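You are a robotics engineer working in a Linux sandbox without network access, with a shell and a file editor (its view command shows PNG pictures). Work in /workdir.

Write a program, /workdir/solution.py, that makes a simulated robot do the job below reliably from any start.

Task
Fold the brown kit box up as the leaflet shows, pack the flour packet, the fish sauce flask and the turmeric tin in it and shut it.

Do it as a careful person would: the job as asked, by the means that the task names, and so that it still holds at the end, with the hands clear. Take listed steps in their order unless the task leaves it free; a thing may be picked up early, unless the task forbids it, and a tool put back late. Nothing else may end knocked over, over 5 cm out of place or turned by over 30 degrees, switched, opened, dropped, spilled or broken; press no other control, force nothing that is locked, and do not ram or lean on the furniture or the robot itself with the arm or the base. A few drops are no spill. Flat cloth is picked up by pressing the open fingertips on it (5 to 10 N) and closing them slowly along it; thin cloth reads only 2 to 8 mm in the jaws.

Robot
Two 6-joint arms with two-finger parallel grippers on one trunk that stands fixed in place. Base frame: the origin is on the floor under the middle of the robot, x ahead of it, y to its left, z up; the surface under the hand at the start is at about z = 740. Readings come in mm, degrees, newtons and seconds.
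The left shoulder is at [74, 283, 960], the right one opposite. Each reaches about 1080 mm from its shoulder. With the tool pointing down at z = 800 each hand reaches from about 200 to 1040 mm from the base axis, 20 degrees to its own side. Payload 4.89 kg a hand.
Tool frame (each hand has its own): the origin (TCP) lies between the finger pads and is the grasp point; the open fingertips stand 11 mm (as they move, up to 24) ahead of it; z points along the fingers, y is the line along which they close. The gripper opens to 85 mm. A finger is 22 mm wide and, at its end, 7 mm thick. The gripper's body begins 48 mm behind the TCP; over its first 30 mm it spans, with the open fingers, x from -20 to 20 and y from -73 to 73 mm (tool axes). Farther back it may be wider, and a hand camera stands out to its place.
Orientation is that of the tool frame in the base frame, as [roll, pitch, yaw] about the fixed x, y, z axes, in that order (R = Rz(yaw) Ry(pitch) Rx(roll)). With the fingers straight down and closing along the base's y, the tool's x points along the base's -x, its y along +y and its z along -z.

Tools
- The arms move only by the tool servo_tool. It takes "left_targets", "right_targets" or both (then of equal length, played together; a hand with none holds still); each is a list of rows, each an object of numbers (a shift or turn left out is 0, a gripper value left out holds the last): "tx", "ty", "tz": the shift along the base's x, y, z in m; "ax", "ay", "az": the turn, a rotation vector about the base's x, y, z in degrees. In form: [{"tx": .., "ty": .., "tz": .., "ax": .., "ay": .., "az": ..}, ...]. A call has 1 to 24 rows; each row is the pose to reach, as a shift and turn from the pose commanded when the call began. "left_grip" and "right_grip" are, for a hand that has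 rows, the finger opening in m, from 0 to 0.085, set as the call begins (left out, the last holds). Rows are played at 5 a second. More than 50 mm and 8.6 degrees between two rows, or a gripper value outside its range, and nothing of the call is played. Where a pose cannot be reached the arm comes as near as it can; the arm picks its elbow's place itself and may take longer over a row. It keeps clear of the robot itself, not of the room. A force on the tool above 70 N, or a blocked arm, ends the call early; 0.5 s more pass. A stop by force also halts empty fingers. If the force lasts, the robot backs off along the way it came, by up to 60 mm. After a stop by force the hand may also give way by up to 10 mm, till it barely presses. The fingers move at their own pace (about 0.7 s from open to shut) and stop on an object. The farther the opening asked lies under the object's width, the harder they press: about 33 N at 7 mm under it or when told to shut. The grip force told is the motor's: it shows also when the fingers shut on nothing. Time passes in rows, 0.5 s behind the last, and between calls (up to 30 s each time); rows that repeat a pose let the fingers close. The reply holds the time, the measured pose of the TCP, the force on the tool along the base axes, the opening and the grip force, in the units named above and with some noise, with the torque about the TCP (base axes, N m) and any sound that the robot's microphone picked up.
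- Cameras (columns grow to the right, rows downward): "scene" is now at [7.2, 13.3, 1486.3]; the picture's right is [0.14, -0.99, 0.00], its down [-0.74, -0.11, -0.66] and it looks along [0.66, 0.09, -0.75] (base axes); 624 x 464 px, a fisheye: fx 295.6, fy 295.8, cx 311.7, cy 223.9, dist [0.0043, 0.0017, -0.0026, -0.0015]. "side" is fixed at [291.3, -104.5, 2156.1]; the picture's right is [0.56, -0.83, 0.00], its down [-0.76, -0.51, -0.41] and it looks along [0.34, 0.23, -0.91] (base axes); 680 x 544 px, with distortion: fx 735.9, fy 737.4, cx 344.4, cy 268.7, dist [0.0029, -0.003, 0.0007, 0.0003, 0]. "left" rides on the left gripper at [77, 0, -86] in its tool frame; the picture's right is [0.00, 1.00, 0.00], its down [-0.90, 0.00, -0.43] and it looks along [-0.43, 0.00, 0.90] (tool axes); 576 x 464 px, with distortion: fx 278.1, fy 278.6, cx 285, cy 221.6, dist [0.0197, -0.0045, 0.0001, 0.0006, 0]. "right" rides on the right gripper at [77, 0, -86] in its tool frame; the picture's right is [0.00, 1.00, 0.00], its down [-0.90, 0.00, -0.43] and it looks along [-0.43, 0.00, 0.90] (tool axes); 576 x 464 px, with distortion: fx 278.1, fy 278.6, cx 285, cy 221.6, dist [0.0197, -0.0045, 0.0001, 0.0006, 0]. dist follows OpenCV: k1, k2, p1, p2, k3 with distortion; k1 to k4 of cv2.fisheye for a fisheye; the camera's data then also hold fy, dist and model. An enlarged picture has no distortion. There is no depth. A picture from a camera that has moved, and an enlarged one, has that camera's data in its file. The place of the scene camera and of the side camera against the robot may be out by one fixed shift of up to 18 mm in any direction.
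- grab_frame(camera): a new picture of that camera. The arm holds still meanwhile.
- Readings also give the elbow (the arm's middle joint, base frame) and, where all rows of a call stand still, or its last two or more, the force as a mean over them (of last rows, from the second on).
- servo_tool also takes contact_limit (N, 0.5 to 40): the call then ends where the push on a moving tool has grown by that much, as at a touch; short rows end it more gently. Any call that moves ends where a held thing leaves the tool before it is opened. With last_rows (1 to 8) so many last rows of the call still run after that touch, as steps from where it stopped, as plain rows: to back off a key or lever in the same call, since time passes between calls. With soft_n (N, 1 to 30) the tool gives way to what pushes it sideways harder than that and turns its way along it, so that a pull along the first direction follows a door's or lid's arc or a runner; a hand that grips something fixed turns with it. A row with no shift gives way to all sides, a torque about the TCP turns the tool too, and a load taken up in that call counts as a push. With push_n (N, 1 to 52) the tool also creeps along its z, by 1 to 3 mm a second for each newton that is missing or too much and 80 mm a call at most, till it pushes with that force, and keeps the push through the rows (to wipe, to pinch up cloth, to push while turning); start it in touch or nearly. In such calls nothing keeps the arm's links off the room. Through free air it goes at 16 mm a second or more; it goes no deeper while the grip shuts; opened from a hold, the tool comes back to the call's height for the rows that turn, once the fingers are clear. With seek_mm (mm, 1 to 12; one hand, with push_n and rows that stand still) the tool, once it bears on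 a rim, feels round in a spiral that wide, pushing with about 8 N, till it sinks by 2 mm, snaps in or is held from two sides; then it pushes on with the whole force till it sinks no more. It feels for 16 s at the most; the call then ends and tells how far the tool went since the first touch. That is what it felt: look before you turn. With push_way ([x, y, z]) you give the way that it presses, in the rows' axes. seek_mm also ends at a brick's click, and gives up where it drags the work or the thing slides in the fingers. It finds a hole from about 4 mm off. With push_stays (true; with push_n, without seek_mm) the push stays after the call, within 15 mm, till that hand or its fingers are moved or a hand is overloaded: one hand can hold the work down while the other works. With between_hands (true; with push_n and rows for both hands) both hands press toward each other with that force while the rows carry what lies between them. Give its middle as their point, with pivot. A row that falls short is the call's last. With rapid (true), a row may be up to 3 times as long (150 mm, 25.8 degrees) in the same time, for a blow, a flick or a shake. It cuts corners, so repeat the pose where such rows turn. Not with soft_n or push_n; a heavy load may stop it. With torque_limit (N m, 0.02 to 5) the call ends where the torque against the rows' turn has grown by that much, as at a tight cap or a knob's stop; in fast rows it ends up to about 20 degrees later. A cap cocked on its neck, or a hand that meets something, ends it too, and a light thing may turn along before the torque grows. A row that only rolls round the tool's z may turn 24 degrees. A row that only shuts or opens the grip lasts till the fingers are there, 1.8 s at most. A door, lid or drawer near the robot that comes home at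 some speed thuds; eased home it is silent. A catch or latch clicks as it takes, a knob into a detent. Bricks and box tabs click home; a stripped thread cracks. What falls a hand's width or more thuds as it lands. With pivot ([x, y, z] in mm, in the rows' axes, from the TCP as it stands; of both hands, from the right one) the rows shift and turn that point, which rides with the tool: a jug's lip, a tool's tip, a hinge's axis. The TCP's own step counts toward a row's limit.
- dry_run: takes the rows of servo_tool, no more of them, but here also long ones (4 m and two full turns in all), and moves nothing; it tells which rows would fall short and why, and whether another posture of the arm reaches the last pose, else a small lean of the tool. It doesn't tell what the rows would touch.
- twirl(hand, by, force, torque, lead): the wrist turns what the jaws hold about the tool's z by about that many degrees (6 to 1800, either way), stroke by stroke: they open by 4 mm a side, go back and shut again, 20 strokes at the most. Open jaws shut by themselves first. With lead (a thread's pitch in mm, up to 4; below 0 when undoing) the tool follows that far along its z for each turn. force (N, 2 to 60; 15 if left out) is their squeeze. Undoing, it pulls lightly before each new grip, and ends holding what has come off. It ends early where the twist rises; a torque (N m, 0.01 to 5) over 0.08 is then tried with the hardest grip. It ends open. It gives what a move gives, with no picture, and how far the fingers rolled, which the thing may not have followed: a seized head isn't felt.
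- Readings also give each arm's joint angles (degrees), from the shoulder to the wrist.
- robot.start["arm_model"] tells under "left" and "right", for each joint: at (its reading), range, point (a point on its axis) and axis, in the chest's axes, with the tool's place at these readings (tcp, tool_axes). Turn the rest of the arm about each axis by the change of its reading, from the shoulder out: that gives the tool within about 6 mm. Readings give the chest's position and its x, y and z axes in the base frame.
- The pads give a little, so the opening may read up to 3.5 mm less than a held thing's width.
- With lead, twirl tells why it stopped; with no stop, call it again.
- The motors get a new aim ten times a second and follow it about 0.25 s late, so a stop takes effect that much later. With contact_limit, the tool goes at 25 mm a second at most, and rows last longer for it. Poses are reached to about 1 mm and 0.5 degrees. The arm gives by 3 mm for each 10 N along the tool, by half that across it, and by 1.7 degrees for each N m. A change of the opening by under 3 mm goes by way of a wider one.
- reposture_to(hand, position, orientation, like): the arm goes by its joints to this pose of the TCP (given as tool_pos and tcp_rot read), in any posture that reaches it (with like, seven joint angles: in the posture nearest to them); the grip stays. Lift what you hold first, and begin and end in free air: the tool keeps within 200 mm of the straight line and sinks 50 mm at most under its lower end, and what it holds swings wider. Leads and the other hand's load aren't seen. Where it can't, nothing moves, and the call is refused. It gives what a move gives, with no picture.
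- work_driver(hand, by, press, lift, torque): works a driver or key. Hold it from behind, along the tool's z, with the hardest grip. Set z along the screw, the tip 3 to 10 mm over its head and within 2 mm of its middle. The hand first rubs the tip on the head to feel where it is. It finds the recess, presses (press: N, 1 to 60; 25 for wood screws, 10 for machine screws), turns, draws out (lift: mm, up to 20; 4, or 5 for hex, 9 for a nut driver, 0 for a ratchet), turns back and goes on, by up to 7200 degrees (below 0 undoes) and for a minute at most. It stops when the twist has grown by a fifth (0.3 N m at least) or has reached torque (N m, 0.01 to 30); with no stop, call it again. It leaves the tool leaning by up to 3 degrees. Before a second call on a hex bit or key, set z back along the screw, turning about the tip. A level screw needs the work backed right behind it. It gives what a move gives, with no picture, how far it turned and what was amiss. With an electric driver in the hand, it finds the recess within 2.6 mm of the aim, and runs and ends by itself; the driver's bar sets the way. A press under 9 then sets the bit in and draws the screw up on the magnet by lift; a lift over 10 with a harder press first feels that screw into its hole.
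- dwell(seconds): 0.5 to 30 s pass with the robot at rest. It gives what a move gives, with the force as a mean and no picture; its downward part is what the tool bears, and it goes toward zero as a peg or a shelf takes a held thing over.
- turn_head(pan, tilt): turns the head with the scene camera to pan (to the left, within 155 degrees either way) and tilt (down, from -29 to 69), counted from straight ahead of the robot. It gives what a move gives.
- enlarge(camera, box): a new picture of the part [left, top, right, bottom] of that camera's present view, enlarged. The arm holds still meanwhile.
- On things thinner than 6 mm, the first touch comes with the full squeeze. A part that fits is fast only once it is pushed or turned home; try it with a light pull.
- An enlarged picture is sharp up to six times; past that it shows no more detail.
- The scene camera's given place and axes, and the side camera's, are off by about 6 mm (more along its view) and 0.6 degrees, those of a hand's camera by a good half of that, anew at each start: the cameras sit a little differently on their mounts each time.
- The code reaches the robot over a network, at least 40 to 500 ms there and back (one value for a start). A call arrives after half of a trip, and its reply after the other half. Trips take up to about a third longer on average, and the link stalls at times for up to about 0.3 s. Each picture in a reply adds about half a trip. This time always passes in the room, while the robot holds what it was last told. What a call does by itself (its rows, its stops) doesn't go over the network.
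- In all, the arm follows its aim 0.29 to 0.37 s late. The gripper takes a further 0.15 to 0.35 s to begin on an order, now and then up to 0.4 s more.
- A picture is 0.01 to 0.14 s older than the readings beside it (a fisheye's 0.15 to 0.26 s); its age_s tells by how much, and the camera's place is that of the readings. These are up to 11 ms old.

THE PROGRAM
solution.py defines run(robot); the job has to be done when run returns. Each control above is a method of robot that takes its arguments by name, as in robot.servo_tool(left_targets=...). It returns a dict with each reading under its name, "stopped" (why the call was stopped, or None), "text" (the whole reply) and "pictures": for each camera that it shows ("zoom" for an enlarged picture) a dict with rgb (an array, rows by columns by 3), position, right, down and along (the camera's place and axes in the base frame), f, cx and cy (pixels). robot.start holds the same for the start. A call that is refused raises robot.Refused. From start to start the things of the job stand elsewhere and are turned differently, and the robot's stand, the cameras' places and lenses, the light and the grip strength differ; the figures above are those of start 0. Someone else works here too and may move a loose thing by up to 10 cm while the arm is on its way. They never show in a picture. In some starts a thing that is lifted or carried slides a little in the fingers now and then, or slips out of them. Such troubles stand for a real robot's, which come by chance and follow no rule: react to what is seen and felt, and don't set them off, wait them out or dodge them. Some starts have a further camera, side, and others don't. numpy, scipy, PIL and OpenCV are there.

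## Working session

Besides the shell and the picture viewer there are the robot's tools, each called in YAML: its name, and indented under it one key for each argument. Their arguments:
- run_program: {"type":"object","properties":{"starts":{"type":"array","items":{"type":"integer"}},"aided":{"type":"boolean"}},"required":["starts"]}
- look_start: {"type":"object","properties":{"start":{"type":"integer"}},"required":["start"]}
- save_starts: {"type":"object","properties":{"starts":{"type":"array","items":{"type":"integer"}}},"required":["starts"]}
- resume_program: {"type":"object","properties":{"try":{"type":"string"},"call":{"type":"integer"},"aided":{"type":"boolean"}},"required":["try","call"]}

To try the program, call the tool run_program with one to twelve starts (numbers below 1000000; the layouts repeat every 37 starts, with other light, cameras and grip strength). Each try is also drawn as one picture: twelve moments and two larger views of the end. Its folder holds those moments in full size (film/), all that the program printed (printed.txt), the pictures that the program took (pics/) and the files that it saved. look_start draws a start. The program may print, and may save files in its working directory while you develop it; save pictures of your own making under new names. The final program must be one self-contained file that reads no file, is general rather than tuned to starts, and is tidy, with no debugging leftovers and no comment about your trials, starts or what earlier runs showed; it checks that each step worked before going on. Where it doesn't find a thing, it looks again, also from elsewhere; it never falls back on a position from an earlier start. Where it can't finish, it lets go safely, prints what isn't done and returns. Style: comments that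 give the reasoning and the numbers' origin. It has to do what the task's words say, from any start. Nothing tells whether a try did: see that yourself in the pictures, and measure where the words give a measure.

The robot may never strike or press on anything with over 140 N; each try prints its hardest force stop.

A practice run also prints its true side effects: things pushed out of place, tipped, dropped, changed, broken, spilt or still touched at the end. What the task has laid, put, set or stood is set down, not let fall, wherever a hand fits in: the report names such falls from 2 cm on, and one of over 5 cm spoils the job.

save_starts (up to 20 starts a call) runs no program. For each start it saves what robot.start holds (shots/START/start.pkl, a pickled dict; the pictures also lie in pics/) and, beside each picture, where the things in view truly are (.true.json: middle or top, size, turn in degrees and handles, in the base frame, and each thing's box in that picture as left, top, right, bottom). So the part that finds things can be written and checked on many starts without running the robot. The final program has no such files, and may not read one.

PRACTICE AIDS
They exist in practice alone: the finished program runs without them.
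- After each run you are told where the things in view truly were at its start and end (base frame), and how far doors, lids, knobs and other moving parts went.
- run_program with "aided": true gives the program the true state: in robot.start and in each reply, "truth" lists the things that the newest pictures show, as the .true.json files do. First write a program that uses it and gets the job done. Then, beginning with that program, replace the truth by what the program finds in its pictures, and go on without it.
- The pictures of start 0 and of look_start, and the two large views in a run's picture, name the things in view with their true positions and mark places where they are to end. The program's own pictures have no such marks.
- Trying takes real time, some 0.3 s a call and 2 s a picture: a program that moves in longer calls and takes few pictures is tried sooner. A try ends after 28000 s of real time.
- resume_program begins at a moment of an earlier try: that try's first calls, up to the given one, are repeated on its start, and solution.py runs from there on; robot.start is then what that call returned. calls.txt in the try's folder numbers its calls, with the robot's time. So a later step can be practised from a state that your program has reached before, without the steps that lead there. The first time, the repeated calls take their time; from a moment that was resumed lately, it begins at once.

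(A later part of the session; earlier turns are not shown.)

```bash
cd /workdir && ls && cat exp/lib.py && cat mk rep last
```

```text
L
__pycache__
exp
last
mk
pics
rep
runs
shots
solution.py
start0
tools
import numpy as np, cv2, pickle, time
from scipy.spatial.transform import Rotation as Rot
A=np.array
LOG=open('log.txt','w')
REP=open('replies.txt','w')
def log(*a):
    print(*a,file=LOG,flush=True)
def unit(v): v=A(v,float); return v/np.linalg.norm(v)
def rot(axis,deg): return Rot.from_rotvec(unit(axis)*np.radians(deg)).as_matrix()
X,Y,Z=np.eye(3)
def frame(z,x):
    z=unit(z); x=A(x,float); x=unit(x-z*(x@z)); return np.column_stack([x,np.cross(z,x),z])
def tiplen(w): return 11+np.sqrt(57.5**2-(37-(85-w)/2)**2)-44
def project(p,P):
    d=A(P,float)-p['position']; z=d@p['along']; x=d@p['right']/z; y=d@p['down']/z
    if p.get('model')=='fisheye':
        r=np.hypot(x,y)+1e-9; t=np.arctan(r); k=p['dist']; g=t*(1+k[0]*t**2+k[1]*t**4+k[2]*t**6+k[3]*t**8)/r; x,y=x*g,y*g
    elif 'dist' in p:
        k1,k2,p1,p2,k3=p['dist']; r2=x*x+y*y; g=1+k1*r2+k2*r2*r2+k3*r2**3
        x,y=x*g+2*p1*x*y+p2*(r2+2*x*x),y*g+p1*(r2+2*y*y)+2*p2*x*y
    return np.stack([p['f']*x+p['cx'],p.get('fy',p['f'])*y+p['cy']],-1)
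class Bot:
    """poses are (tip point, R) in the box frame; tip = TCP + z*self.tl[h]"""
    def __init__(s,robot):
        s.r=robot; s.last=robot.start; s.cmd={}; s.w={}; s.shots=[]; s.T={}
        s.o=A([0,0,740.]); s.B=np.eye(3); s.cams=dict(robot.start.get('pictures',{}))
        for h in('left','right'): s.sync(h); s.w[h]=min(85,max(0,s.last[h+'_gripper_width']))
        s.note(robot.start)
    def note(s,r):
        for t in r.get('truth') or []: s.T[t['name'].replace('brown kit box','').strip() or 'box']=t
    def setbox(s,c=None,yaw=None):
        if c is None: c=s.T['box']['centre']; yaw=s.T['box']['yaw']
        s.o=A([c[0],c[1],740.]); s.B=rot(Z,yaw)
    def meas(s,h): return A(s.last[h+'_tool_pos'],float),Rot.from_euler('xyz',s.last[h+'_tcp_rot'],degrees=True).as_matrix()
    def sync(s,h): s.cmd[h]=s.meas(h)
    def tobox(s,h,pr):
        p,R=pr; return s.B.T@(p+R[:,2]*tiplen(s.w[h])-s.o),s.B.T@R
    def pose(s,h): return s.tobox(h,s.cmd[h])
    def tip(s,h): return s.tobox(h,s.meas(h))[0]
    def force(s,h): return s.B.T@A(s.last[h+'_force'])
    def go(s,left=None,right=None,step=25,turn=7,grip={},hold=0,tag=None,**kw):
        paths={h:p for h,p in(('left',left),('right',right)) if p is not None}
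        for h in grip: s.w[h]=grip[h]
        seq={}
        for h,P in paths.items():
            cur=s.cmd[h]; L=[cur]
            for q in P:
                p,R=q if len(q)==2 else (q,s.B.T@L[-1][1])
                R=s.B@R; L.append((s.o+s.B@A(p,float)-R[:,2]*tiplen(s.w[h]),R))
            seq[h]=L
        n=max(len(L) for L in seq.values())
        for L in seq.values(): L+= [L[-1]]*(n-len(L))
        rows={h:[] for h in seq}
        for i in range(n-1):
            rv={h:Rot.from_matrix(L[i+1][1]@L[i][1].T).as_rotvec() for h,L in seq.items()}
            k=max(1,*[int(np.ceil(max(np.linalg.norm(L[i+1][0]-L[i][0])/step,np.degrees(np.linalg.norm(rv[h]))/turn)-1e-6)) for h,L in seq.items()])
            for h,L in seq.items():
                tl=tiplen(s.w[h]); a=L[i][0]+L[i][1][:,2]*tl; b=L[i+1][0]+L[i+1][1][:,2]*tl
                for j in range(1,k+1):
                    R=Rot.from_rotvec(rv[h]*j/k).as_matrix()@L[i][1]; rows[h].append((a+(b-a)*j/k-R[:,2]*tl,R))
        for h in rows: rows[h]+=[(rows[h] or [s.cmd[h]])[-1]]*hold
        N=len(next(iter(rows.values())))
        for a in range(0,N,24):
            args=dict(kw)
            for h in rows:
                p0,R0=s.cmd[h]; out=[]
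                for p,R in rows[h][a:a+24]:
                    t=(p-p0)/1000; v=Rot.from_matrix(R@R0.T).as_rotvec(degrees=True)
                    out.append(dict(zip(('tx','ty','tz','ax','ay','az'),map(float,[*t,*v]))))
                args[h+'_targets']=out
                if h in grip and a==0: args[h+'_grip']=grip[h]/1000
            s.last=s.r.servo_tool(**args); s.ncall=getattr(s,'ncall',0)+1
            print(s.last['text'],'\n',file=REP,flush=True)
            extra=[l for l in s.last['text'].split('\n') if not l.startswith(('time','left_','right_','chest','head','left joints allow','right joints allow'))]
            extra=[l for l in extra if l!=s.last['stopped']]
            if extra or s.last['stopped']: log('   >>',(s.last['stopped'] or '').replace('the force on the tool changed by as much as was asked; the commanded pose now lies on the row\'s line, as far along as the tool got','touch'),extra or '')
            for h in rows: s.cmd[h]=rows[h][a:a+24][-1]
            if s.last['stopped'] or 'push_n' in kw or 'soft_n' in kw:
                for h in rows: s.sync(h)
                if s.last['stopped']: break
        if tag: s.show(tag,list(paths))
        for h in paths:
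            if np.linalg.norm(s.tip(h)-s.pose(h)[0])>12: s.show('OFF'); s.snap(label='OFF',half=400); raise RuntimeError('off')
        return s.last['stopped']
    def show(s,tag,hs=('left','right')):
        log(tag,'t',s.last['time'],*[f"{h[0]} tip{s.tip(h).round(1)} err{(s.tip(h)-s.pose(h)[0]).round(1)} F{s.force(h).round(1)} w{s.last[h+'_gripper_width']}" for h in hs])
    def snap(s,cam='scene',at=(0,0,40),half=170,label='',names=None,keep=True):
        if hasattr(s.r,'replica') and cam not in('left','right'):
            P=s.o+s.B@A(at,float); r={'truth':s.r.truth()}; im=s.r.view(P,P+s.B@A({'scene':(0,-700,750),'side':(500,-500,500)}.get(cam,cam),float),half)
        elif cam in('left','right') : 
            r=s.r.grab_frame(camera=cam); im=r['pictures'][cam]['rgb']
        else:
            if not isinstance(cam,str): cam='scene'
            if cam not in s.cams: s.cams[cam]=s.r.grab_frame(camera=cam)['pictures'][cam]
            p=s.cams[cam]; P=s.o+s.B@A(at,float); c=project(p,P); hw=half*p['f']/np.linalg.norm(P-p['position'])
            r=s.r.enlarge(camera=cam,box=[int(c[0]-hw),int(c[1]-hw*.75),int(c[0]+hw),int(c[1]+hw*.75)]); im=r['pictures']['zoom']['rgb']
        s.note(r); tr=r.get('truth') or []
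        ang={t['name'][14:]:t['now'] for t in tr if 'now' in t}
        short=lambda n:''.join(w[0] if i<len(n.split())-1 else w[:4] for i,w in enumerate(n.split()))
        b=s.T.get('box')
        log('  snap',len(s.shots),label,{short(k):v for k,v in sorted(ang.items()) if abs(v)>0.6},'box',b and (b['centre'],b['yaw'],b['tilt']))
        if keep:
            im=cv2.resize(im,(520,390),interpolation=cv2.INTER_AREA); cv2.putText(im,f'{len(s.shots)} {label}',(5,20),0,0.6,(255,255,0),2); s.shots.append(im); s.sheet()
        return ang
    def mark(s,name):
        log('=====',name,'t',s.last['time'])
        if hasattr(s.r,'replica'): s.r.save(name,(s.cmd,s.w,s.o,s.B))
    def back(s,name):
        s.cmd,s.w,s.o,s.B=s.r.load(name); s.last=s.r.start; s.note(s.last)
    def sheet(s):
        for k in range(0,len(s.shots),9):
            L=s.shots[k:k+9]; L=L+[0*L[0]]*(-len(L)%3)
            cv2.imwrite(f'sheet{k//9}.jpg',np.vstack([np.hstack(L[i:i+3]) for i in range(0,len(L),3)])[:,:,::-1])
np.set_printoptions(suppress=True)
#!/bin/sh
cat /workdir/exp/lib.py "$@" > /workdir/solution.py && python3 /workdir/tools/mock.py 2>&1 | tail -5
#!/bin/sh
cat /workdir/exp/lib.py "$@" > /tmp/rep_sol.py && python3 /workdir/tools/replica.py ${START:-0} /tmp/rep_sol.py 2>&1 | tail -5; cat /tmp/rep/log.txt
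#!/bin/sh
d=$(ls -d /workdir/runs/* | tail -1); rm -f /workdir/L; ln -s $d /workdir/L; echo $d; cat $d/log.txt
```

```bash
cd /workdir && cat tools/replica.py && cat tools/kin.py
```

```text
"""My own rough MuJoCo stand-in, from my measurements, to design motions offline. usage: replica.py [start] [script] ; env RES=name resumes a saved state"""
import sys,os,pickle,json,glob,runpy,numpy as np,mujoco as mj,cv2,time
from scipy.spatial.transform import Rotation as Rot
from scipy.spatial import ConvexHull
sys.path.insert(0,'/workdir/tools')
from kin import Kin
A=np.array
MU=float(os.environ.get('MU',0.4))
def mir(P,sx=1,sy=1): return [(x*sx,y*sy) for x,y in P]
def rect(x0,x1,y0,y1): return [(x0,y0),(x1,y0),(x1,y1),(x0,y1)]
EAR=[(90.5,59.7),(138.5,59.7),(142.8,64.5),(142.8,111.8),(118.2,126.1),(90.5,127.7)]
WING=[(82.5,132.7),(93.5,134.1),(103.4,137.8),(113.9,144.1),(123.8,152.4),(136.6,166.4),(146.4,180),(146.4,211),(82.5,234)]
TUCK=[(77.3,240.5),(77.3,287),(74,296),(67,303.5),(57,307)]
PAN={'':(None,None,None,[rect(-91.5,91.5,-55,55)],0)}
PAN['front wall']=('',(0,-56.5),(-1,0),[rect(-90,90,-129.8,-57)],186)
PAN['back wall']=('',(0,56.5),(1,0),[rect(-90,90,57,129.8)],186)
PAN['lid']=('back wall',(0,130),(1,0),[rect(-82.5,82.5,130.5,240)],164)
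PAN['tuck']=('lid',(0,240),(1,0),[TUCK+mir(TUCK,-1)],155)
for n,sx in(('left',-1),('right',1)):
    ax=(0,-sx)
    PAN[n+' front ear']=('front wall',(90*sx,0),ax,[mir(EAR,sx,-1)],68)
    PAN[n+' back ear']=('back wall',(90*sx,0),ax,[mir(EAR,sx)],68)
    PAN[n+' outer wall']=('',(93.5*sx,0),ax,[mir(rect(94,166.7,-58,58),sx)],116)
    PAN[n+' wall top']=(n+' outer wall',(166.7*sx,0),ax,[mir(rect(167.2,172.8,-54.3,54.3),sx)],109)
    PAN[n+' inner wall']=(n+' wall top',(173.2*sx,0),ax,[mir([(173.7,-54),(244.3,-51),(244.3,51),(173.7,54)],sx)],108)
    PAN[n+' lid wing']=('lid',(82*sx,0),ax,[mir(WING,sx)],101)
def link(w):
    s=(37-(85-w)/2)/57.5; a=np.arcsin(37/57.5)-np.arcsin(s); dz=57.5*np.sqrt(1-s*s)-44
    kn=A([30.6+31.5*np.cos(a)+4.1*np.sin(a),54.9+31.5*np.sin(a)-4.1*np.cos(a)-138.4])
    return dz,kn
def f(v): return ' '.join('%.6g'%x for x in np.ravel(v))
def build(T):
    assets=[];n=[0]
    def mesh(V,**k):
        n[0]+=1; assets.append(f'<mesh name="m{n[0]}" vertex="{f(A(V)/1000)}"/>')
        return f'<geom type="mesh" mesh="m{n[0]}" '+' '.join(f'{a}="{b}"' for a,b in k.items())+'/>'
    def pan(name):
        par,piv,ax,polys,L=PAN[name]
        if par is None:
            b=T['brown kit box']; s=f'<body name="box" pos="{b["centre"][0]/1e3} {b["centre"][1]/1e3} .7415" euler="0 0 {b["yaw"]}"><freejoint/>'
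        else: s=f'<body name="{name}"><joint name="{name}" pos="{piv[0]/1e3} {piv[1]/1e3} 0" axis="{ax[0]} {ax[1]} 0" damping="{L*1.5e-5}" armature="2e-5"/>'
        for P in polys: s+=mesh([(x,y,z) for x,y in P for z in(-1.5,1.5)],density=160,rgba='.75 .57 .33 1',friction=MU,contype=1,conaffinity=7)
        return s+''.join(pan(c) for c in PAN if PAN[c][0]==name)+'</body>'
    W=pan('')
    for nm,m,col in(('flour packet',.05,'.9 .8 .1 1'),('fish sauce flask',.04,'.5 .1 .1 1'),('turmeric tin',.03,'.9 .4 .1 1')):
        t=T[nm]; sx,sy,sz=A(t['size'])/2
        P=rect(-sx,sx,-sy,sy) if 'tin' not in nm else [(sx*np.cos(a),sx*np.sin(a)) for a in np.arange(16)*np.pi/8]
        W+=f'<body name="{nm}" pos="{t["centre"][0]/1e3} {t["centre"][1]/1e3} {.74+sz/1e3}" euler="0 0 {t["yaw"]}"><freejoint/>'+mesh([(x,y,z) for x,y in P for z in(-sz,sz)],mass=m,rgba=col,friction=.5,contype=1,conaffinity=7)+'</body>'
    eq='';act=''
    for h,ct in(('left',2),('right',4)):
        k=dict(contype=ct,conaffinity=0,friction=.4,mass=1e-4,rgba='.25 .25 .25 1')
        kk=' '.join(f'{a}="{b}"' for a,b in k.items())
        circ=lambda r,z:[(r*np.cos(a),r*np.sin(a),z) for a in np.arange(12)*np.pi/6]
        box=lambda x0,x1,y,z0,z1:[(a,b,c) for a in(x0,x1) for b in(-y,y) for c in(z0,z1)]
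        W+=f'<body name="{h}_m" mocap="true"/><body name="{h}" gravcomp="1"><freejoint name="{h}"/><inertial pos="0 0 0" mass="2" diaginertia=".02 .02 .02"/><site name="{h}"/>'
        W+=mesh(box(-15,15,18,-64,-65)+box(-22,22,40,-78,-90)+circ(38,-104)+circ(42,-142),name=h+'_base',**k)+mesh(circ(40,-142)+circ(42,-290),name=h+'_wrist',**k)
        Rc=A([[0,-.9,-.43],[1,0,0],[0,-.43,.9]])
        W+=mesh([A([77,0,-86])+Rc@A(p) for p in box(-21,21,12,-30,0)],name=h+'_cam',**k)+mesh([(77,y,-110) for y in(-7,7)]+[(85,y,-112) for y in(-7,7)]+[(35,y,z) for y in(-7,7) for z in(-128,-138)],name=h+'_bracket',**k)+mesh(box(-62,-38,21,-108,-146),name=h+'_bbox',**k)
        for s in(1,-1):
            W+=f'<geom name="{h}_spring{s}" type="box" size=".0195 .005 .029" {kk}/><geom name="{h}_coupler{s}" type="box" size=".0115 .0065 .029" {kk}/><geom name="{h}_driver{s}" type="box" size=".006 .0065 .02" {kk}/>'
            W+=f'<body name="{h}{s}" gravcomp="1"><joint name="{h}{s}" type="slide" axis="0 {s} 0" damping="60" armature=".3"/><joint name="{h}z{s}" type="slide" axis="0 0 1" stiffness="100000" damping="400" armature=".5"/>'
            W+=mesh([(x,s*y,z) for x in(-11,11) for y in(0,3) for z in(11,-26)],name=f'{h}_pad{s}',**dict(k,friction=.9,rgba='.7 .7 .7 1'))
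            W+=mesh([(x,s*y,z+11) for x in(-11,11) for y,z in((1,-1.7),(7,-1.7),(10,-15),(11,-34),(1,-34))],name=f'{h}_back{s}',**k)
            W+=mesh([(x,s*y,z+11) for x in(-13.5,13.5) for y,z in((2,-38),(11,-32),(30,-46),(31,-55),(2,-50))],name=f'{h}_foll{s}',**k)+'</body>'
            act+=f'<position name="{h}{s}" joint="{h}{s}" kp="9000" forcerange="-33 33"/>'
        W+='</body>'
        eq+=f'<weld body1="{h}_m" body2="{h}" solref="-2500 -100" solimp=".5 .5 .001" torquescale="1.6"/><joint joint1="{h}1" joint2="{h}-1"/>'
    return f'''<mujoco><option timestep=".001" integrator="implicitfast" cone="elliptic" impratio="5"><flag multiccd="enable"/></option><default><geom solref=".004 1" solimp=".95 .99 .0005"/></default><asset>{"".join(assets)}</asset>
<worldbody><geom name="table" type="box" size=".6 .9 .02" pos=".8 0 .72" friction=".35" rgba=".25 .4 .55 1" contype="1" conaffinity="7"/>{W}</worldbody><equality>{eq}</equality><actuator>{act}</actuator></mujoco>'''
class Refused(Exception): pass
class Sim:
    Refused=Refused; replica=True
    def __init__(s,n=0):
        s.start=pickle.load(open(f'/workdir/shots/{n}/start.pkl','rb')); T={}
        for g in glob.glob(f'/workdir/shots/{n}/pics/*.true.json'):
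            for t in json.load(open(g))['things']: T[t['name']]=t
        if 'BOX' in os.environ: x,y,a=eval(os.environ['BOX']); T['brown kit box'].update(centre=[x,y,741],yaw=a)
        s.T=T; s.m=m=mj.MjModel.from_xml_string(build(T)); s.d=d=mj.MjData(m)
        s.K={h:Kin(s.start['arm_model'][h]) for h in('left','right')}
        s.names=[k for k in PAN if k]; s.ja=A([m.joint(k).qposadr[0] for k in s.names]); s.jid=A([m.joint(k).id for k in s.names]); s.M0=A([PAN[k][4] for k in s.names])*.2/186
        S=s.S=dict(hi=np.zeros(len(s.names)),lo=np.zeros(len(s.names)),q={h:s.K[h].at.copy() for h in s.K},cmd={},aim={},w={},wt={},stay={},latch={},n=0)
        for h in s.K:
            S['cmd'][h]=S['aim'][h]=(A(s.start[h+'_tool_pos']),Rot.from_euler('xyz',s.start[h+'_tcp_rot'],degrees=True)); S['w'][h]=S['wt'][h]=85.
            a=m.joint(h).qposadr[0]; d.qpos[a:a+3]=S['cmd'][h][0]/1e3; d.qpos[a+3:a+7]=S['cmd'][h][1].as_quat(scalar_first=True)
            for k in(1,-1): d.joint(f'{h}{k}').qpos=.0425
        s.hand={h:[g for g in range(m.ngeom) if m.geom(g).name.startswith(h+'_')] for h in s.K}; s.gh={g:h for h in s.K for g in s.hand[h]}
        s.seen={}; s.snd=[]; s.faces={}; s.warn=set(); s.peak=0
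        s.tick(5); s.start.update(s.reply()); s.start['truth']=s.truth()
    def save(s,name,extra=None):
        st=np.zeros(mj.mj_stateSize(s.m,mj.mjtState.mjSTATE_INTEGRATION)); mj.mj_getState(s.m,s.d,st,mj.mjtState.mjSTATE_INTEGRATION); pickle.dump((st,s.S,extra),open(f'/tmp/st_{name}.pkl','wb'))
    def load(s,name):
        st,s.S,extra=pickle.load(open(f'/tmp/st_{name}.pkl','rb')); mj.mj_setState(s.m,s.d,st,mj.mjtState.mjSTATE_INTEGRATION); s.tick(1); s.start.update(s.reply()); s.start['truth']=s.truth(); return extra
    def force(s,h):
        F=np.zeros(3);M=np.zeros(3); o=np.zeros(6); d=s.d; p=d.body(h).xpos
        for i in range(d.ncon):
            c=d.contact[i]
            for g,og,sg in((c.geom2,c.geom1,1),(c.geom1,c.geom2,-1)):
                if s.gh.get(g)==h:
                    mj.mj_contactForce(s.m,d,i,o); v=sg*(c.frame.reshape(3,3).T@o[:3]); F+=v; M+=np.cross(c.pos-p,v)
                    k=(s.m.geom(g).name.rstrip('-1').replace('left_','L').replace('right_','R'),s.m.body(s.m.geom_bodyid[og]).name)
                    if o[0]>.05: s.seen[k]=max(s.seen.get(k,0),o[0])
        s.peak=max(s.peak,np.linalg.norm(F))
        return F,M
    def tick(s,n=1):
        m,d,S=s.m,s.d,s.S
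        for _ in range(n):  # 20 ms
            th=np.degrees(d.qpos[s.ja]); S['hi']=np.maximum(S['hi'],th); S['lo']=np.minimum(S['lo'],th)
            rest=.58*(np.maximum(0,S['hi']-7)+np.minimum(0,S['lo']+7)); span=np.maximum(np.maximum(S['hi']-rest,rest-S['lo']*0-rest),8); span=np.maximum(span,np.abs(th-rest))
            m.jnt_stiffness[s.jid]=s.M0*(1+.2*np.exp(-((S['hi']-18)/20)**2))/np.radians(span); m.qpos_spring[s.ja]=np.radians(rest)
            for i,h in enumerate(s.K):
                if h in S['stay']:
                    way,N=S['stay'][h]; p,R=S['aim'][h]; e=N+s.force(h)[0]@way; p=p+way*np.clip(e*1.5,-25,25)*.02; S['aim'][h]=(p,R); S['cmd'][h]=(p,R)
                S['w'][h]+=np.clip(S['wt'][h]-S['w'][h],-2.4,2.4); w=np.clip(d.joint(h+'1').qpos[0]*2e3,0,85); dz,kn=link(w)
                for k in(1,-1):
                    d.actuator(f'{h}{k}').ctrl=S['w'][h]/2e3; m.qpos_spring[m.joint(f'{h}z{k}').qposadr[0]]=dz/1e3
                    for nm,a,b in(('spring',A([13.2,-77.5]),A([w/2+7.6,dz-33.5])),('coupler',kn,A([w/2+25.6,dz-40])),('driver',A([30.6,-83.5]),kn)):
                        g=m.geom(f'{h}_{nm}{k}'); c=(a+b)/2e3; g.pos=[0,k*c[0],c[1]]; t=-np.arctan2(k*(b-a)[0],(b-a)[1]); g.quat=[np.cos(t/2),np.sin(t/2),0,0]; m.geom_sameframe[g.id]=0
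            for j in range(4):
                for i,h in enumerate(s.K):
                    p,R=S['aim'][h]; q=R.as_quat(scalar_first=True)
                    if d.time==0: d.mocap_pos[i]=p/1e3; d.mocap_quat[i]=q
                    if q@d.mocap_quat[i]<0: q=-q
                    d.mocap_pos[i]+=(p/1e3-d.mocap_pos[i])*.08; q=d.mocap_quat[i]+(q-d.mocap_quat[i])*.08; d.mocap_quat[i]=q/np.linalg.norm(q)
                for k,sx in(('left',-1),('right',1)):
                    b=d.body(k+' inner wall'); f0=d.body('box'); R0=f0.xmat.reshape(3,3); tip=b.xpos+b.xmat.reshape(3,3)@A([.2445*sx,0,0]); e=(R0.T@(tip-f0.xpos))*1e3-[87*sx,0,1.9]
                    if k not in S['latch'] and abs(e[0])<1.5 and abs(e[2])<2: S['latch'][k]=1; s.snd.append('sound: click')
                    if k in S['latch']:
                        F=-R0@(e*[1,0,1])*1.2; d.xfrc_applied[b.id]=np.r_[F,np.cross(tip-b.xipos,F)]; s.lf[k]=np.r_[-F,np.cross(tip-f0.xipos,-F)]
                    elif not hasattr(s,'lf'): s.lf={}
                d.xfrc_applied[f0.id]=sum(s.lf.values()) if s.lf else 0
                mj.mj_step(m,d,5)
    lf={}
    def truth(s):
        d=s.d; out=[]
        for nm,bn in(('brown kit box','box'),('flour packet',)*2,('fish sauce flask',)*2,('turmeric tin',)*2):
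            b=d.body(bn); R=b.xmat.reshape(3,3); out.append(dict(name=nm,centre=(b.xpos*1e3).round(1).tolist(),yaw=round(float(np.degrees(np.arctan2(R[1,0],R[0,0]))),1),tilt=round(float(np.degrees(np.arccos(min(1,R[2,2])))),1),size=s.T[nm]['size']))
        return out+[dict(name='brown kit box '+k,now=round(float(np.degrees(d.qpos[a])),1)) for k,a in zip(s.names,s.ja)]
    def reply(s,stopped=None):
        r=dict(time=round(s.d.time,1),stopped=stopped)
        for h in s.K:
            b=s.d.body(h); F,M=s.force(h); w=s.d.joint(h+'1').qpos[0]*2e3
            r.update({h+'_tool_pos':(b.xpos*1e3).tolist(),h+'_tcp_rot':Rot.from_matrix(b.xmat.reshape(3,3)).as_euler('xyz',degrees=True).tolist(),h+'_force':F.tolist(),h+'_moment':M.tolist(),h+'_gripper_width':round(w,1),h+'_grasp_force':abs(s.d.actuator(h+'1').force[0]),h+'_joint angles':np.insert(s.S['q'][h],2,0).tolist()})
        r['text']='\n'.join(['time']+s.snd+sorted(s.warn)+(['  ~ '+' '.join(f'{a}/{b.replace(" ","_")}:{v:.0f}' for (a,b),v in s.seen.items() if v>.3 and not('pad' in a and v<30))] if any(v>.3 and not('pad' in a and v<30) for (a,b),v in s.seen.items()) else [])); s.snd=[]; s.seen={}; s.warn=set()
        return r
    def arms(s):
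        segs={}
        for h in s.K:
            t,R,P,Ax=s.K[h].fk(s.S['q'][h]); z=R[:,2]
            segs[h]=[(P[2]-Ax[2]*0,P[3],42),(P[3],P[4],42),(P[4]-Ax[4]*0,P[5],42),(P[5]-z*20,t-z*100,44),(t-z*80-R[:,1]*50,t-z*80+R[:,1]*50,22),(t-z*60,t+z*10,14),(t+R@A([80,0,-98]),t+R@A([50,0,-125]),24),(t+R@A([-45,0,-127]),t+R@A([-40,0,-127]),26)]
        return segs
    def check(s):
        g=s.arms(); u=np.linspace(0,1,9)[:,None]; pts={h:(np.vstack([a+(b-a)*u for a,b,r in g[h]]),np.repeat([r for a,b,r in g[h]],9)) for h in g}
        D=np.linalg.norm(pts['left'][0][:,None]-pts['right'][0],axis=2)-pts['left'][1][:,None]-pts['right'][1]; i,j=np.unravel_index(D.argmin(),D.shape)
        if D.min()<float(os.environ.get('GAP',20)): s.warn={w for w in s.warn if not w.startswith('ARMS') or float(w.split()[1])<D.min()}; 
        if D.min()<float(os.environ.get('GAP',20)) and not any(w.startswith('ARMS') for w in s.warn): s.warn.add(f'ARMS {D.min():.0f} parts {i//9} {j//9}')
        for h in g:
            if (pts[h][0][:27,2]-pts[h][1][:27]).min()<760: s.warn.add('ARM LOW '+h)
    def servo_tool(s,**k):
        S=s.S; S['n']+=1; hs=[h for h in s.K if k.get(h+'_targets')]; c0={}; F0={}; creep={}; way={}
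        s.tick(5)
        for h in hs:
            S['stay'].pop(h,None); c0[h]=S['cmd'][h]; F0[h]=s.force(h)[0]; creep[h]=0
            if h+'_grip' in k: S['wt'][h]=k[h+'_grip']*1e3
            assert len(k[h+'_targets'])<=24
        stop=None; N=len(k[hs[0]+'_targets']); prev={h:(np.zeros(3),Rot.identity()) for h in hs}
        for i in range(N+2):
            cur={}
            for h in hs:
                r=k[h+'_targets'][min(i,N-1)]; cur[h]=t,v=A([r.get(a,0) for a in('tx','ty','tz')])*1e3,Rot.from_rotvec([r.get(a,0) for a in('ax','ay','az')],degrees=True)
                assert np.linalg.norm(t-prev[h][0])<=50.01 and np.degrees((v*prev[h][1].inv()).magnitude())<=8.61
                if 'pivot' in k: raise NotImplementedError
                q,e=s.K[h].ik(c0[h][0]+t,(v*c0[h][1]).as_matrix(),S['q'][h]); g=s.K[h].rng
                if e>1 or (q<g[:,0]+3).any() or (q>g[:,1]-3).any() or np.abs(q-S['q'][h]).max()>25: s.warn={w for w in s.warn if not w.startswith('IK '+h)}|{f'IK {h} {q.round()} {e:.0f}'}
                S['q'][h]=q
            s.check()
            n=10 if 'contact_limit' not in k else max(10,int(max(np.linalg.norm(cur[h][0]-prev[h][0]) for h in hs)/.5))
            for j in range(1,n+1):
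                for h in hs:
                    t=prev[h][0]+(cur[h][0]-prev[h][0])*j/n; R=Rot.from_rotvec((cur[h][1]*prev[h][1].inv()).as_rotvec()*j/n)*prev[h][1]*c0[h][1]
                    F=s.force(h)[0] if j%2==0 or 'push_n' in k or 'contact_limit' in k else F0[h]
                    if 'push_n' in k:
                        way[h]=A(k['push_way']) if 'push_way' in k else R.as_matrix()[:,2]; e=k['push_n']+F@way[h]
                        creep[h]=creep[h]+way[h]*(np.clip(e*1.5,-25,25) if abs(F@way[h])>.3 else 16)*.02
                    S['aim'][h]=S['cmd'][h]=(c0[h][0]+t+creep[h],R)
                    if np.linalg.norm(F)>70: stop='force stop'
                    if 'contact_limit' in k and np.linalg.norm(F-F0[h])>k['contact_limit'] and np.linalg.norm(cur[h][0])>0: stop='touch'
                if stop: break
                s.tick()
            if stop:
                for h in hs: b=s.d.body(h); S['aim'][h]=S['cmd'][h]=(b.xpos*1e3,S['cmd'][h][1])
                break
            prev=cur
        s.tick(5)
        if k.get('push_stays'):
            for h in hs: S['stay'][h]=(way[h],k['push_n'])
        return s.reply(stop)
    def dwell(s,seconds): s.tick(int(min(seconds,2)*50)); return s.reply()
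    def turn_head(s,pan,tilt): return s.reply()
    def render(s,c,W,H):
        m,d=s.m,s.d; zb=np.zeros((H,W),'f4'); im=np.full((H,W,3),(64,100,140),'u1'); B=A([c['right'],c['down'],c['along']]); L=A([.3,.5,.8])
        for g in range(1,m.ngeom):
            if g not in s.faces:
                V=m.mesh_vert[m.mesh_vertadr[m.geom_dataid[g]]:][:m.mesh_vertnum[m.geom_dataid[g]]] if m.geom_type[g]==7 else A([(a,b,e) for a in(-1,1) for b in(-1,1) for e in(-1,1)])*m.geom_size[g]
                hull=ConvexHull(V); E=np.unique(hull.equations.round(3),axis=0); s.faces[g]=(A(V,float),[(e[:3],np.where(np.abs(V@e[:3]+e[3]-(V@e[:3]+e[3]).max())<2e-4)[0]) for e in E])
            V,Fc=s.faces[g]; R=d.geom_xmat[g].reshape(3,3); Q=((V@R.T+d.geom_xpos[g])*1e3-c['position'])@B.T
            if Q[:,2].min()<5: continue
            uv=Q[:,:2]/Q[:,2:]*c['f']+[c['cx'],c['cy']]
            for nrm,ix in Fc:
                nw=R@nrm; nc=B@nw; dd=nc@Q[ix[0]]
                if dd>=0 or len(ix)<3: continue
                P=cv2.convexHull((uv[ix]*16).astype('i4')); x0,y0=np.clip(uv[ix].min(0).astype(int)-1,0,[W,H]); x1,y1=np.clip(uv[ix].max(0).astype(int)+2,0,[W,H])
                if x1<=x0 or y1<=y0: continue
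                k=np.zeros((y1-y0,x1-x0),'u1'); P=P-[x0*16,y0*16]; cv2.fillConvexPoly(k,P.astype('i4'),2,8,4); cv2.polylines(k,[P.astype('i4')],True,1,1,8,4)
                iz=(nc[0]*(np.arange(x0,x1)[None]-c['cx'])/c['f']+nc[1]*(np.arange(y0,y1)[:,None]-c['cy'])/c['f']+nc[2])/dd; iz=np.minimum(iz,1/Q[ix,2].min())
                ok=(k>0)&(iz>zb[y0:y1,x0:x1]); zb[y0:y1,x0:x1][ok]=iz[ok]; im[y0:y1,x0:x1][ok]=(m.geom_rgba[g,:3]*255*(.7+.3*nw@L))[None]*(k[ok][:,None]/2)
        return im
    def view(s,at,frm,half=170):
        al=(at-frm)/np.linalg.norm(at-frm); rt=np.cross(al,[0,0,1]); rt/=np.linalg.norm(rt)
        return s.render(dict(position=frm,right=rt,down=np.cross(al,rt),along=al,f=260*np.linalg.norm(at-frm)/half,cx=260,cy=195),520,390)
    def grab_frame(s,camera):
        c=dict(s.start['pictures'][camera])
        if camera in s.K:
            b=s.d.body(camera); R=b.xmat.reshape(3,3); c.update(position=b.xpos*1e3+R@[77,0,-86],right=R@[0,1,0],down=R@[-.9029,0,-.43],along=R@[-.43,0,.9029]); c['dist']=np.zeros(5); c['rgb']=s.render(c,576,464)
        return dict(s.reply(),pictures={camera:c},truth=s.truth())
    def enlarge(s,camera,box):
        c=dict(s.start['pictures'][camera]); z=624/(box[2]-box[0]); c.update(f=c['f']*z,cx=(c['cx']-box[0])*z,cy=(c['cy']-box[1])*z); c['rgb']=s.render(c,624,464)
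        return dict(s.reply(),pictures={'zoom':c},truth=s.truth())
if __name__=='__main__':
    os.makedirs('/tmp/rep',exist_ok=True); os.chdir('/tmp/rep'); [os.remove(x) for x in glob.glob('sheet*')]
    t=time.time(); r=Sim(int(sys.argv[1]) if len(sys.argv)>1 else 0)
    try: runpy.run_path(sys.argv[2] if len(sys.argv)>2 else '/workdir/solution.py')['run'](r)
    finally: print('replica',r.S['n'],'calls',round(r.d.time),'s; real',round(time.time()-t),'peak',round(r.peak))
import numpy as np
from scipy.spatial.transform import Rotation as Rot
class Kin:
    def __init__(s,m,chest=(0,0,960)):
        k=[0,1,3,4,5,6]; s.at=np.array(m['at'])[k]; s.rng=np.array(m['range'])[k]; s.P=np.array(m['point'])[k]+chest
        s.a=np.array(m['axis'])[k]; s.a/=np.linalg.norm(s.a,axis=1)[:,None]; s.t=np.array(m['tcp'])+chest; s.R=Rot.from_matrix(np.array(m['tool_axes']).T).as_matrix()
    def fk(s,q):
        R=np.eye(3); t=np.zeros(3); P=[];Ax=[]; s.T=[]
        for i in range(6):
            P.append(R@s.P[i]+t); Ax.append(R@s.a[i])
            a=s.a[i]; th=np.radians(q[i]-s.at[i]); K=np.array([[0,-a[2],a[1]],[a[2],0,-a[0]],[-a[1],a[0],0]])
            Ri=np.eye(3)+np.sin(th)*K+(1-np.cos(th))*K@K
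            t=t+R@(s.P[i]-Ri@s.P[i]); R=R@Ri; s.T.append((R,t))
        return R@s.t+t,R@s.R,np.array(P),np.array(Ax)
    def ik(s,p,R,q,n=30):
        q=np.array(q,float)
        for _ in range(n):
            t,Rc,P,Ax=s.fk(q); e=np.r_[p-t,300*Rot.from_matrix(R@Rc.T).as_rotvec()]
            if np.linalg.norm(e)<0.02: break
            J=np.vstack([np.cross(Ax,t-P).T,300*Ax.T]); d=np.degrees(np.linalg.solve(J.T@J+4*np.eye(6),J.T@e)); q+=d*min(1,15/np.abs(d).max())
        return q,np.linalg.norm(e)
```

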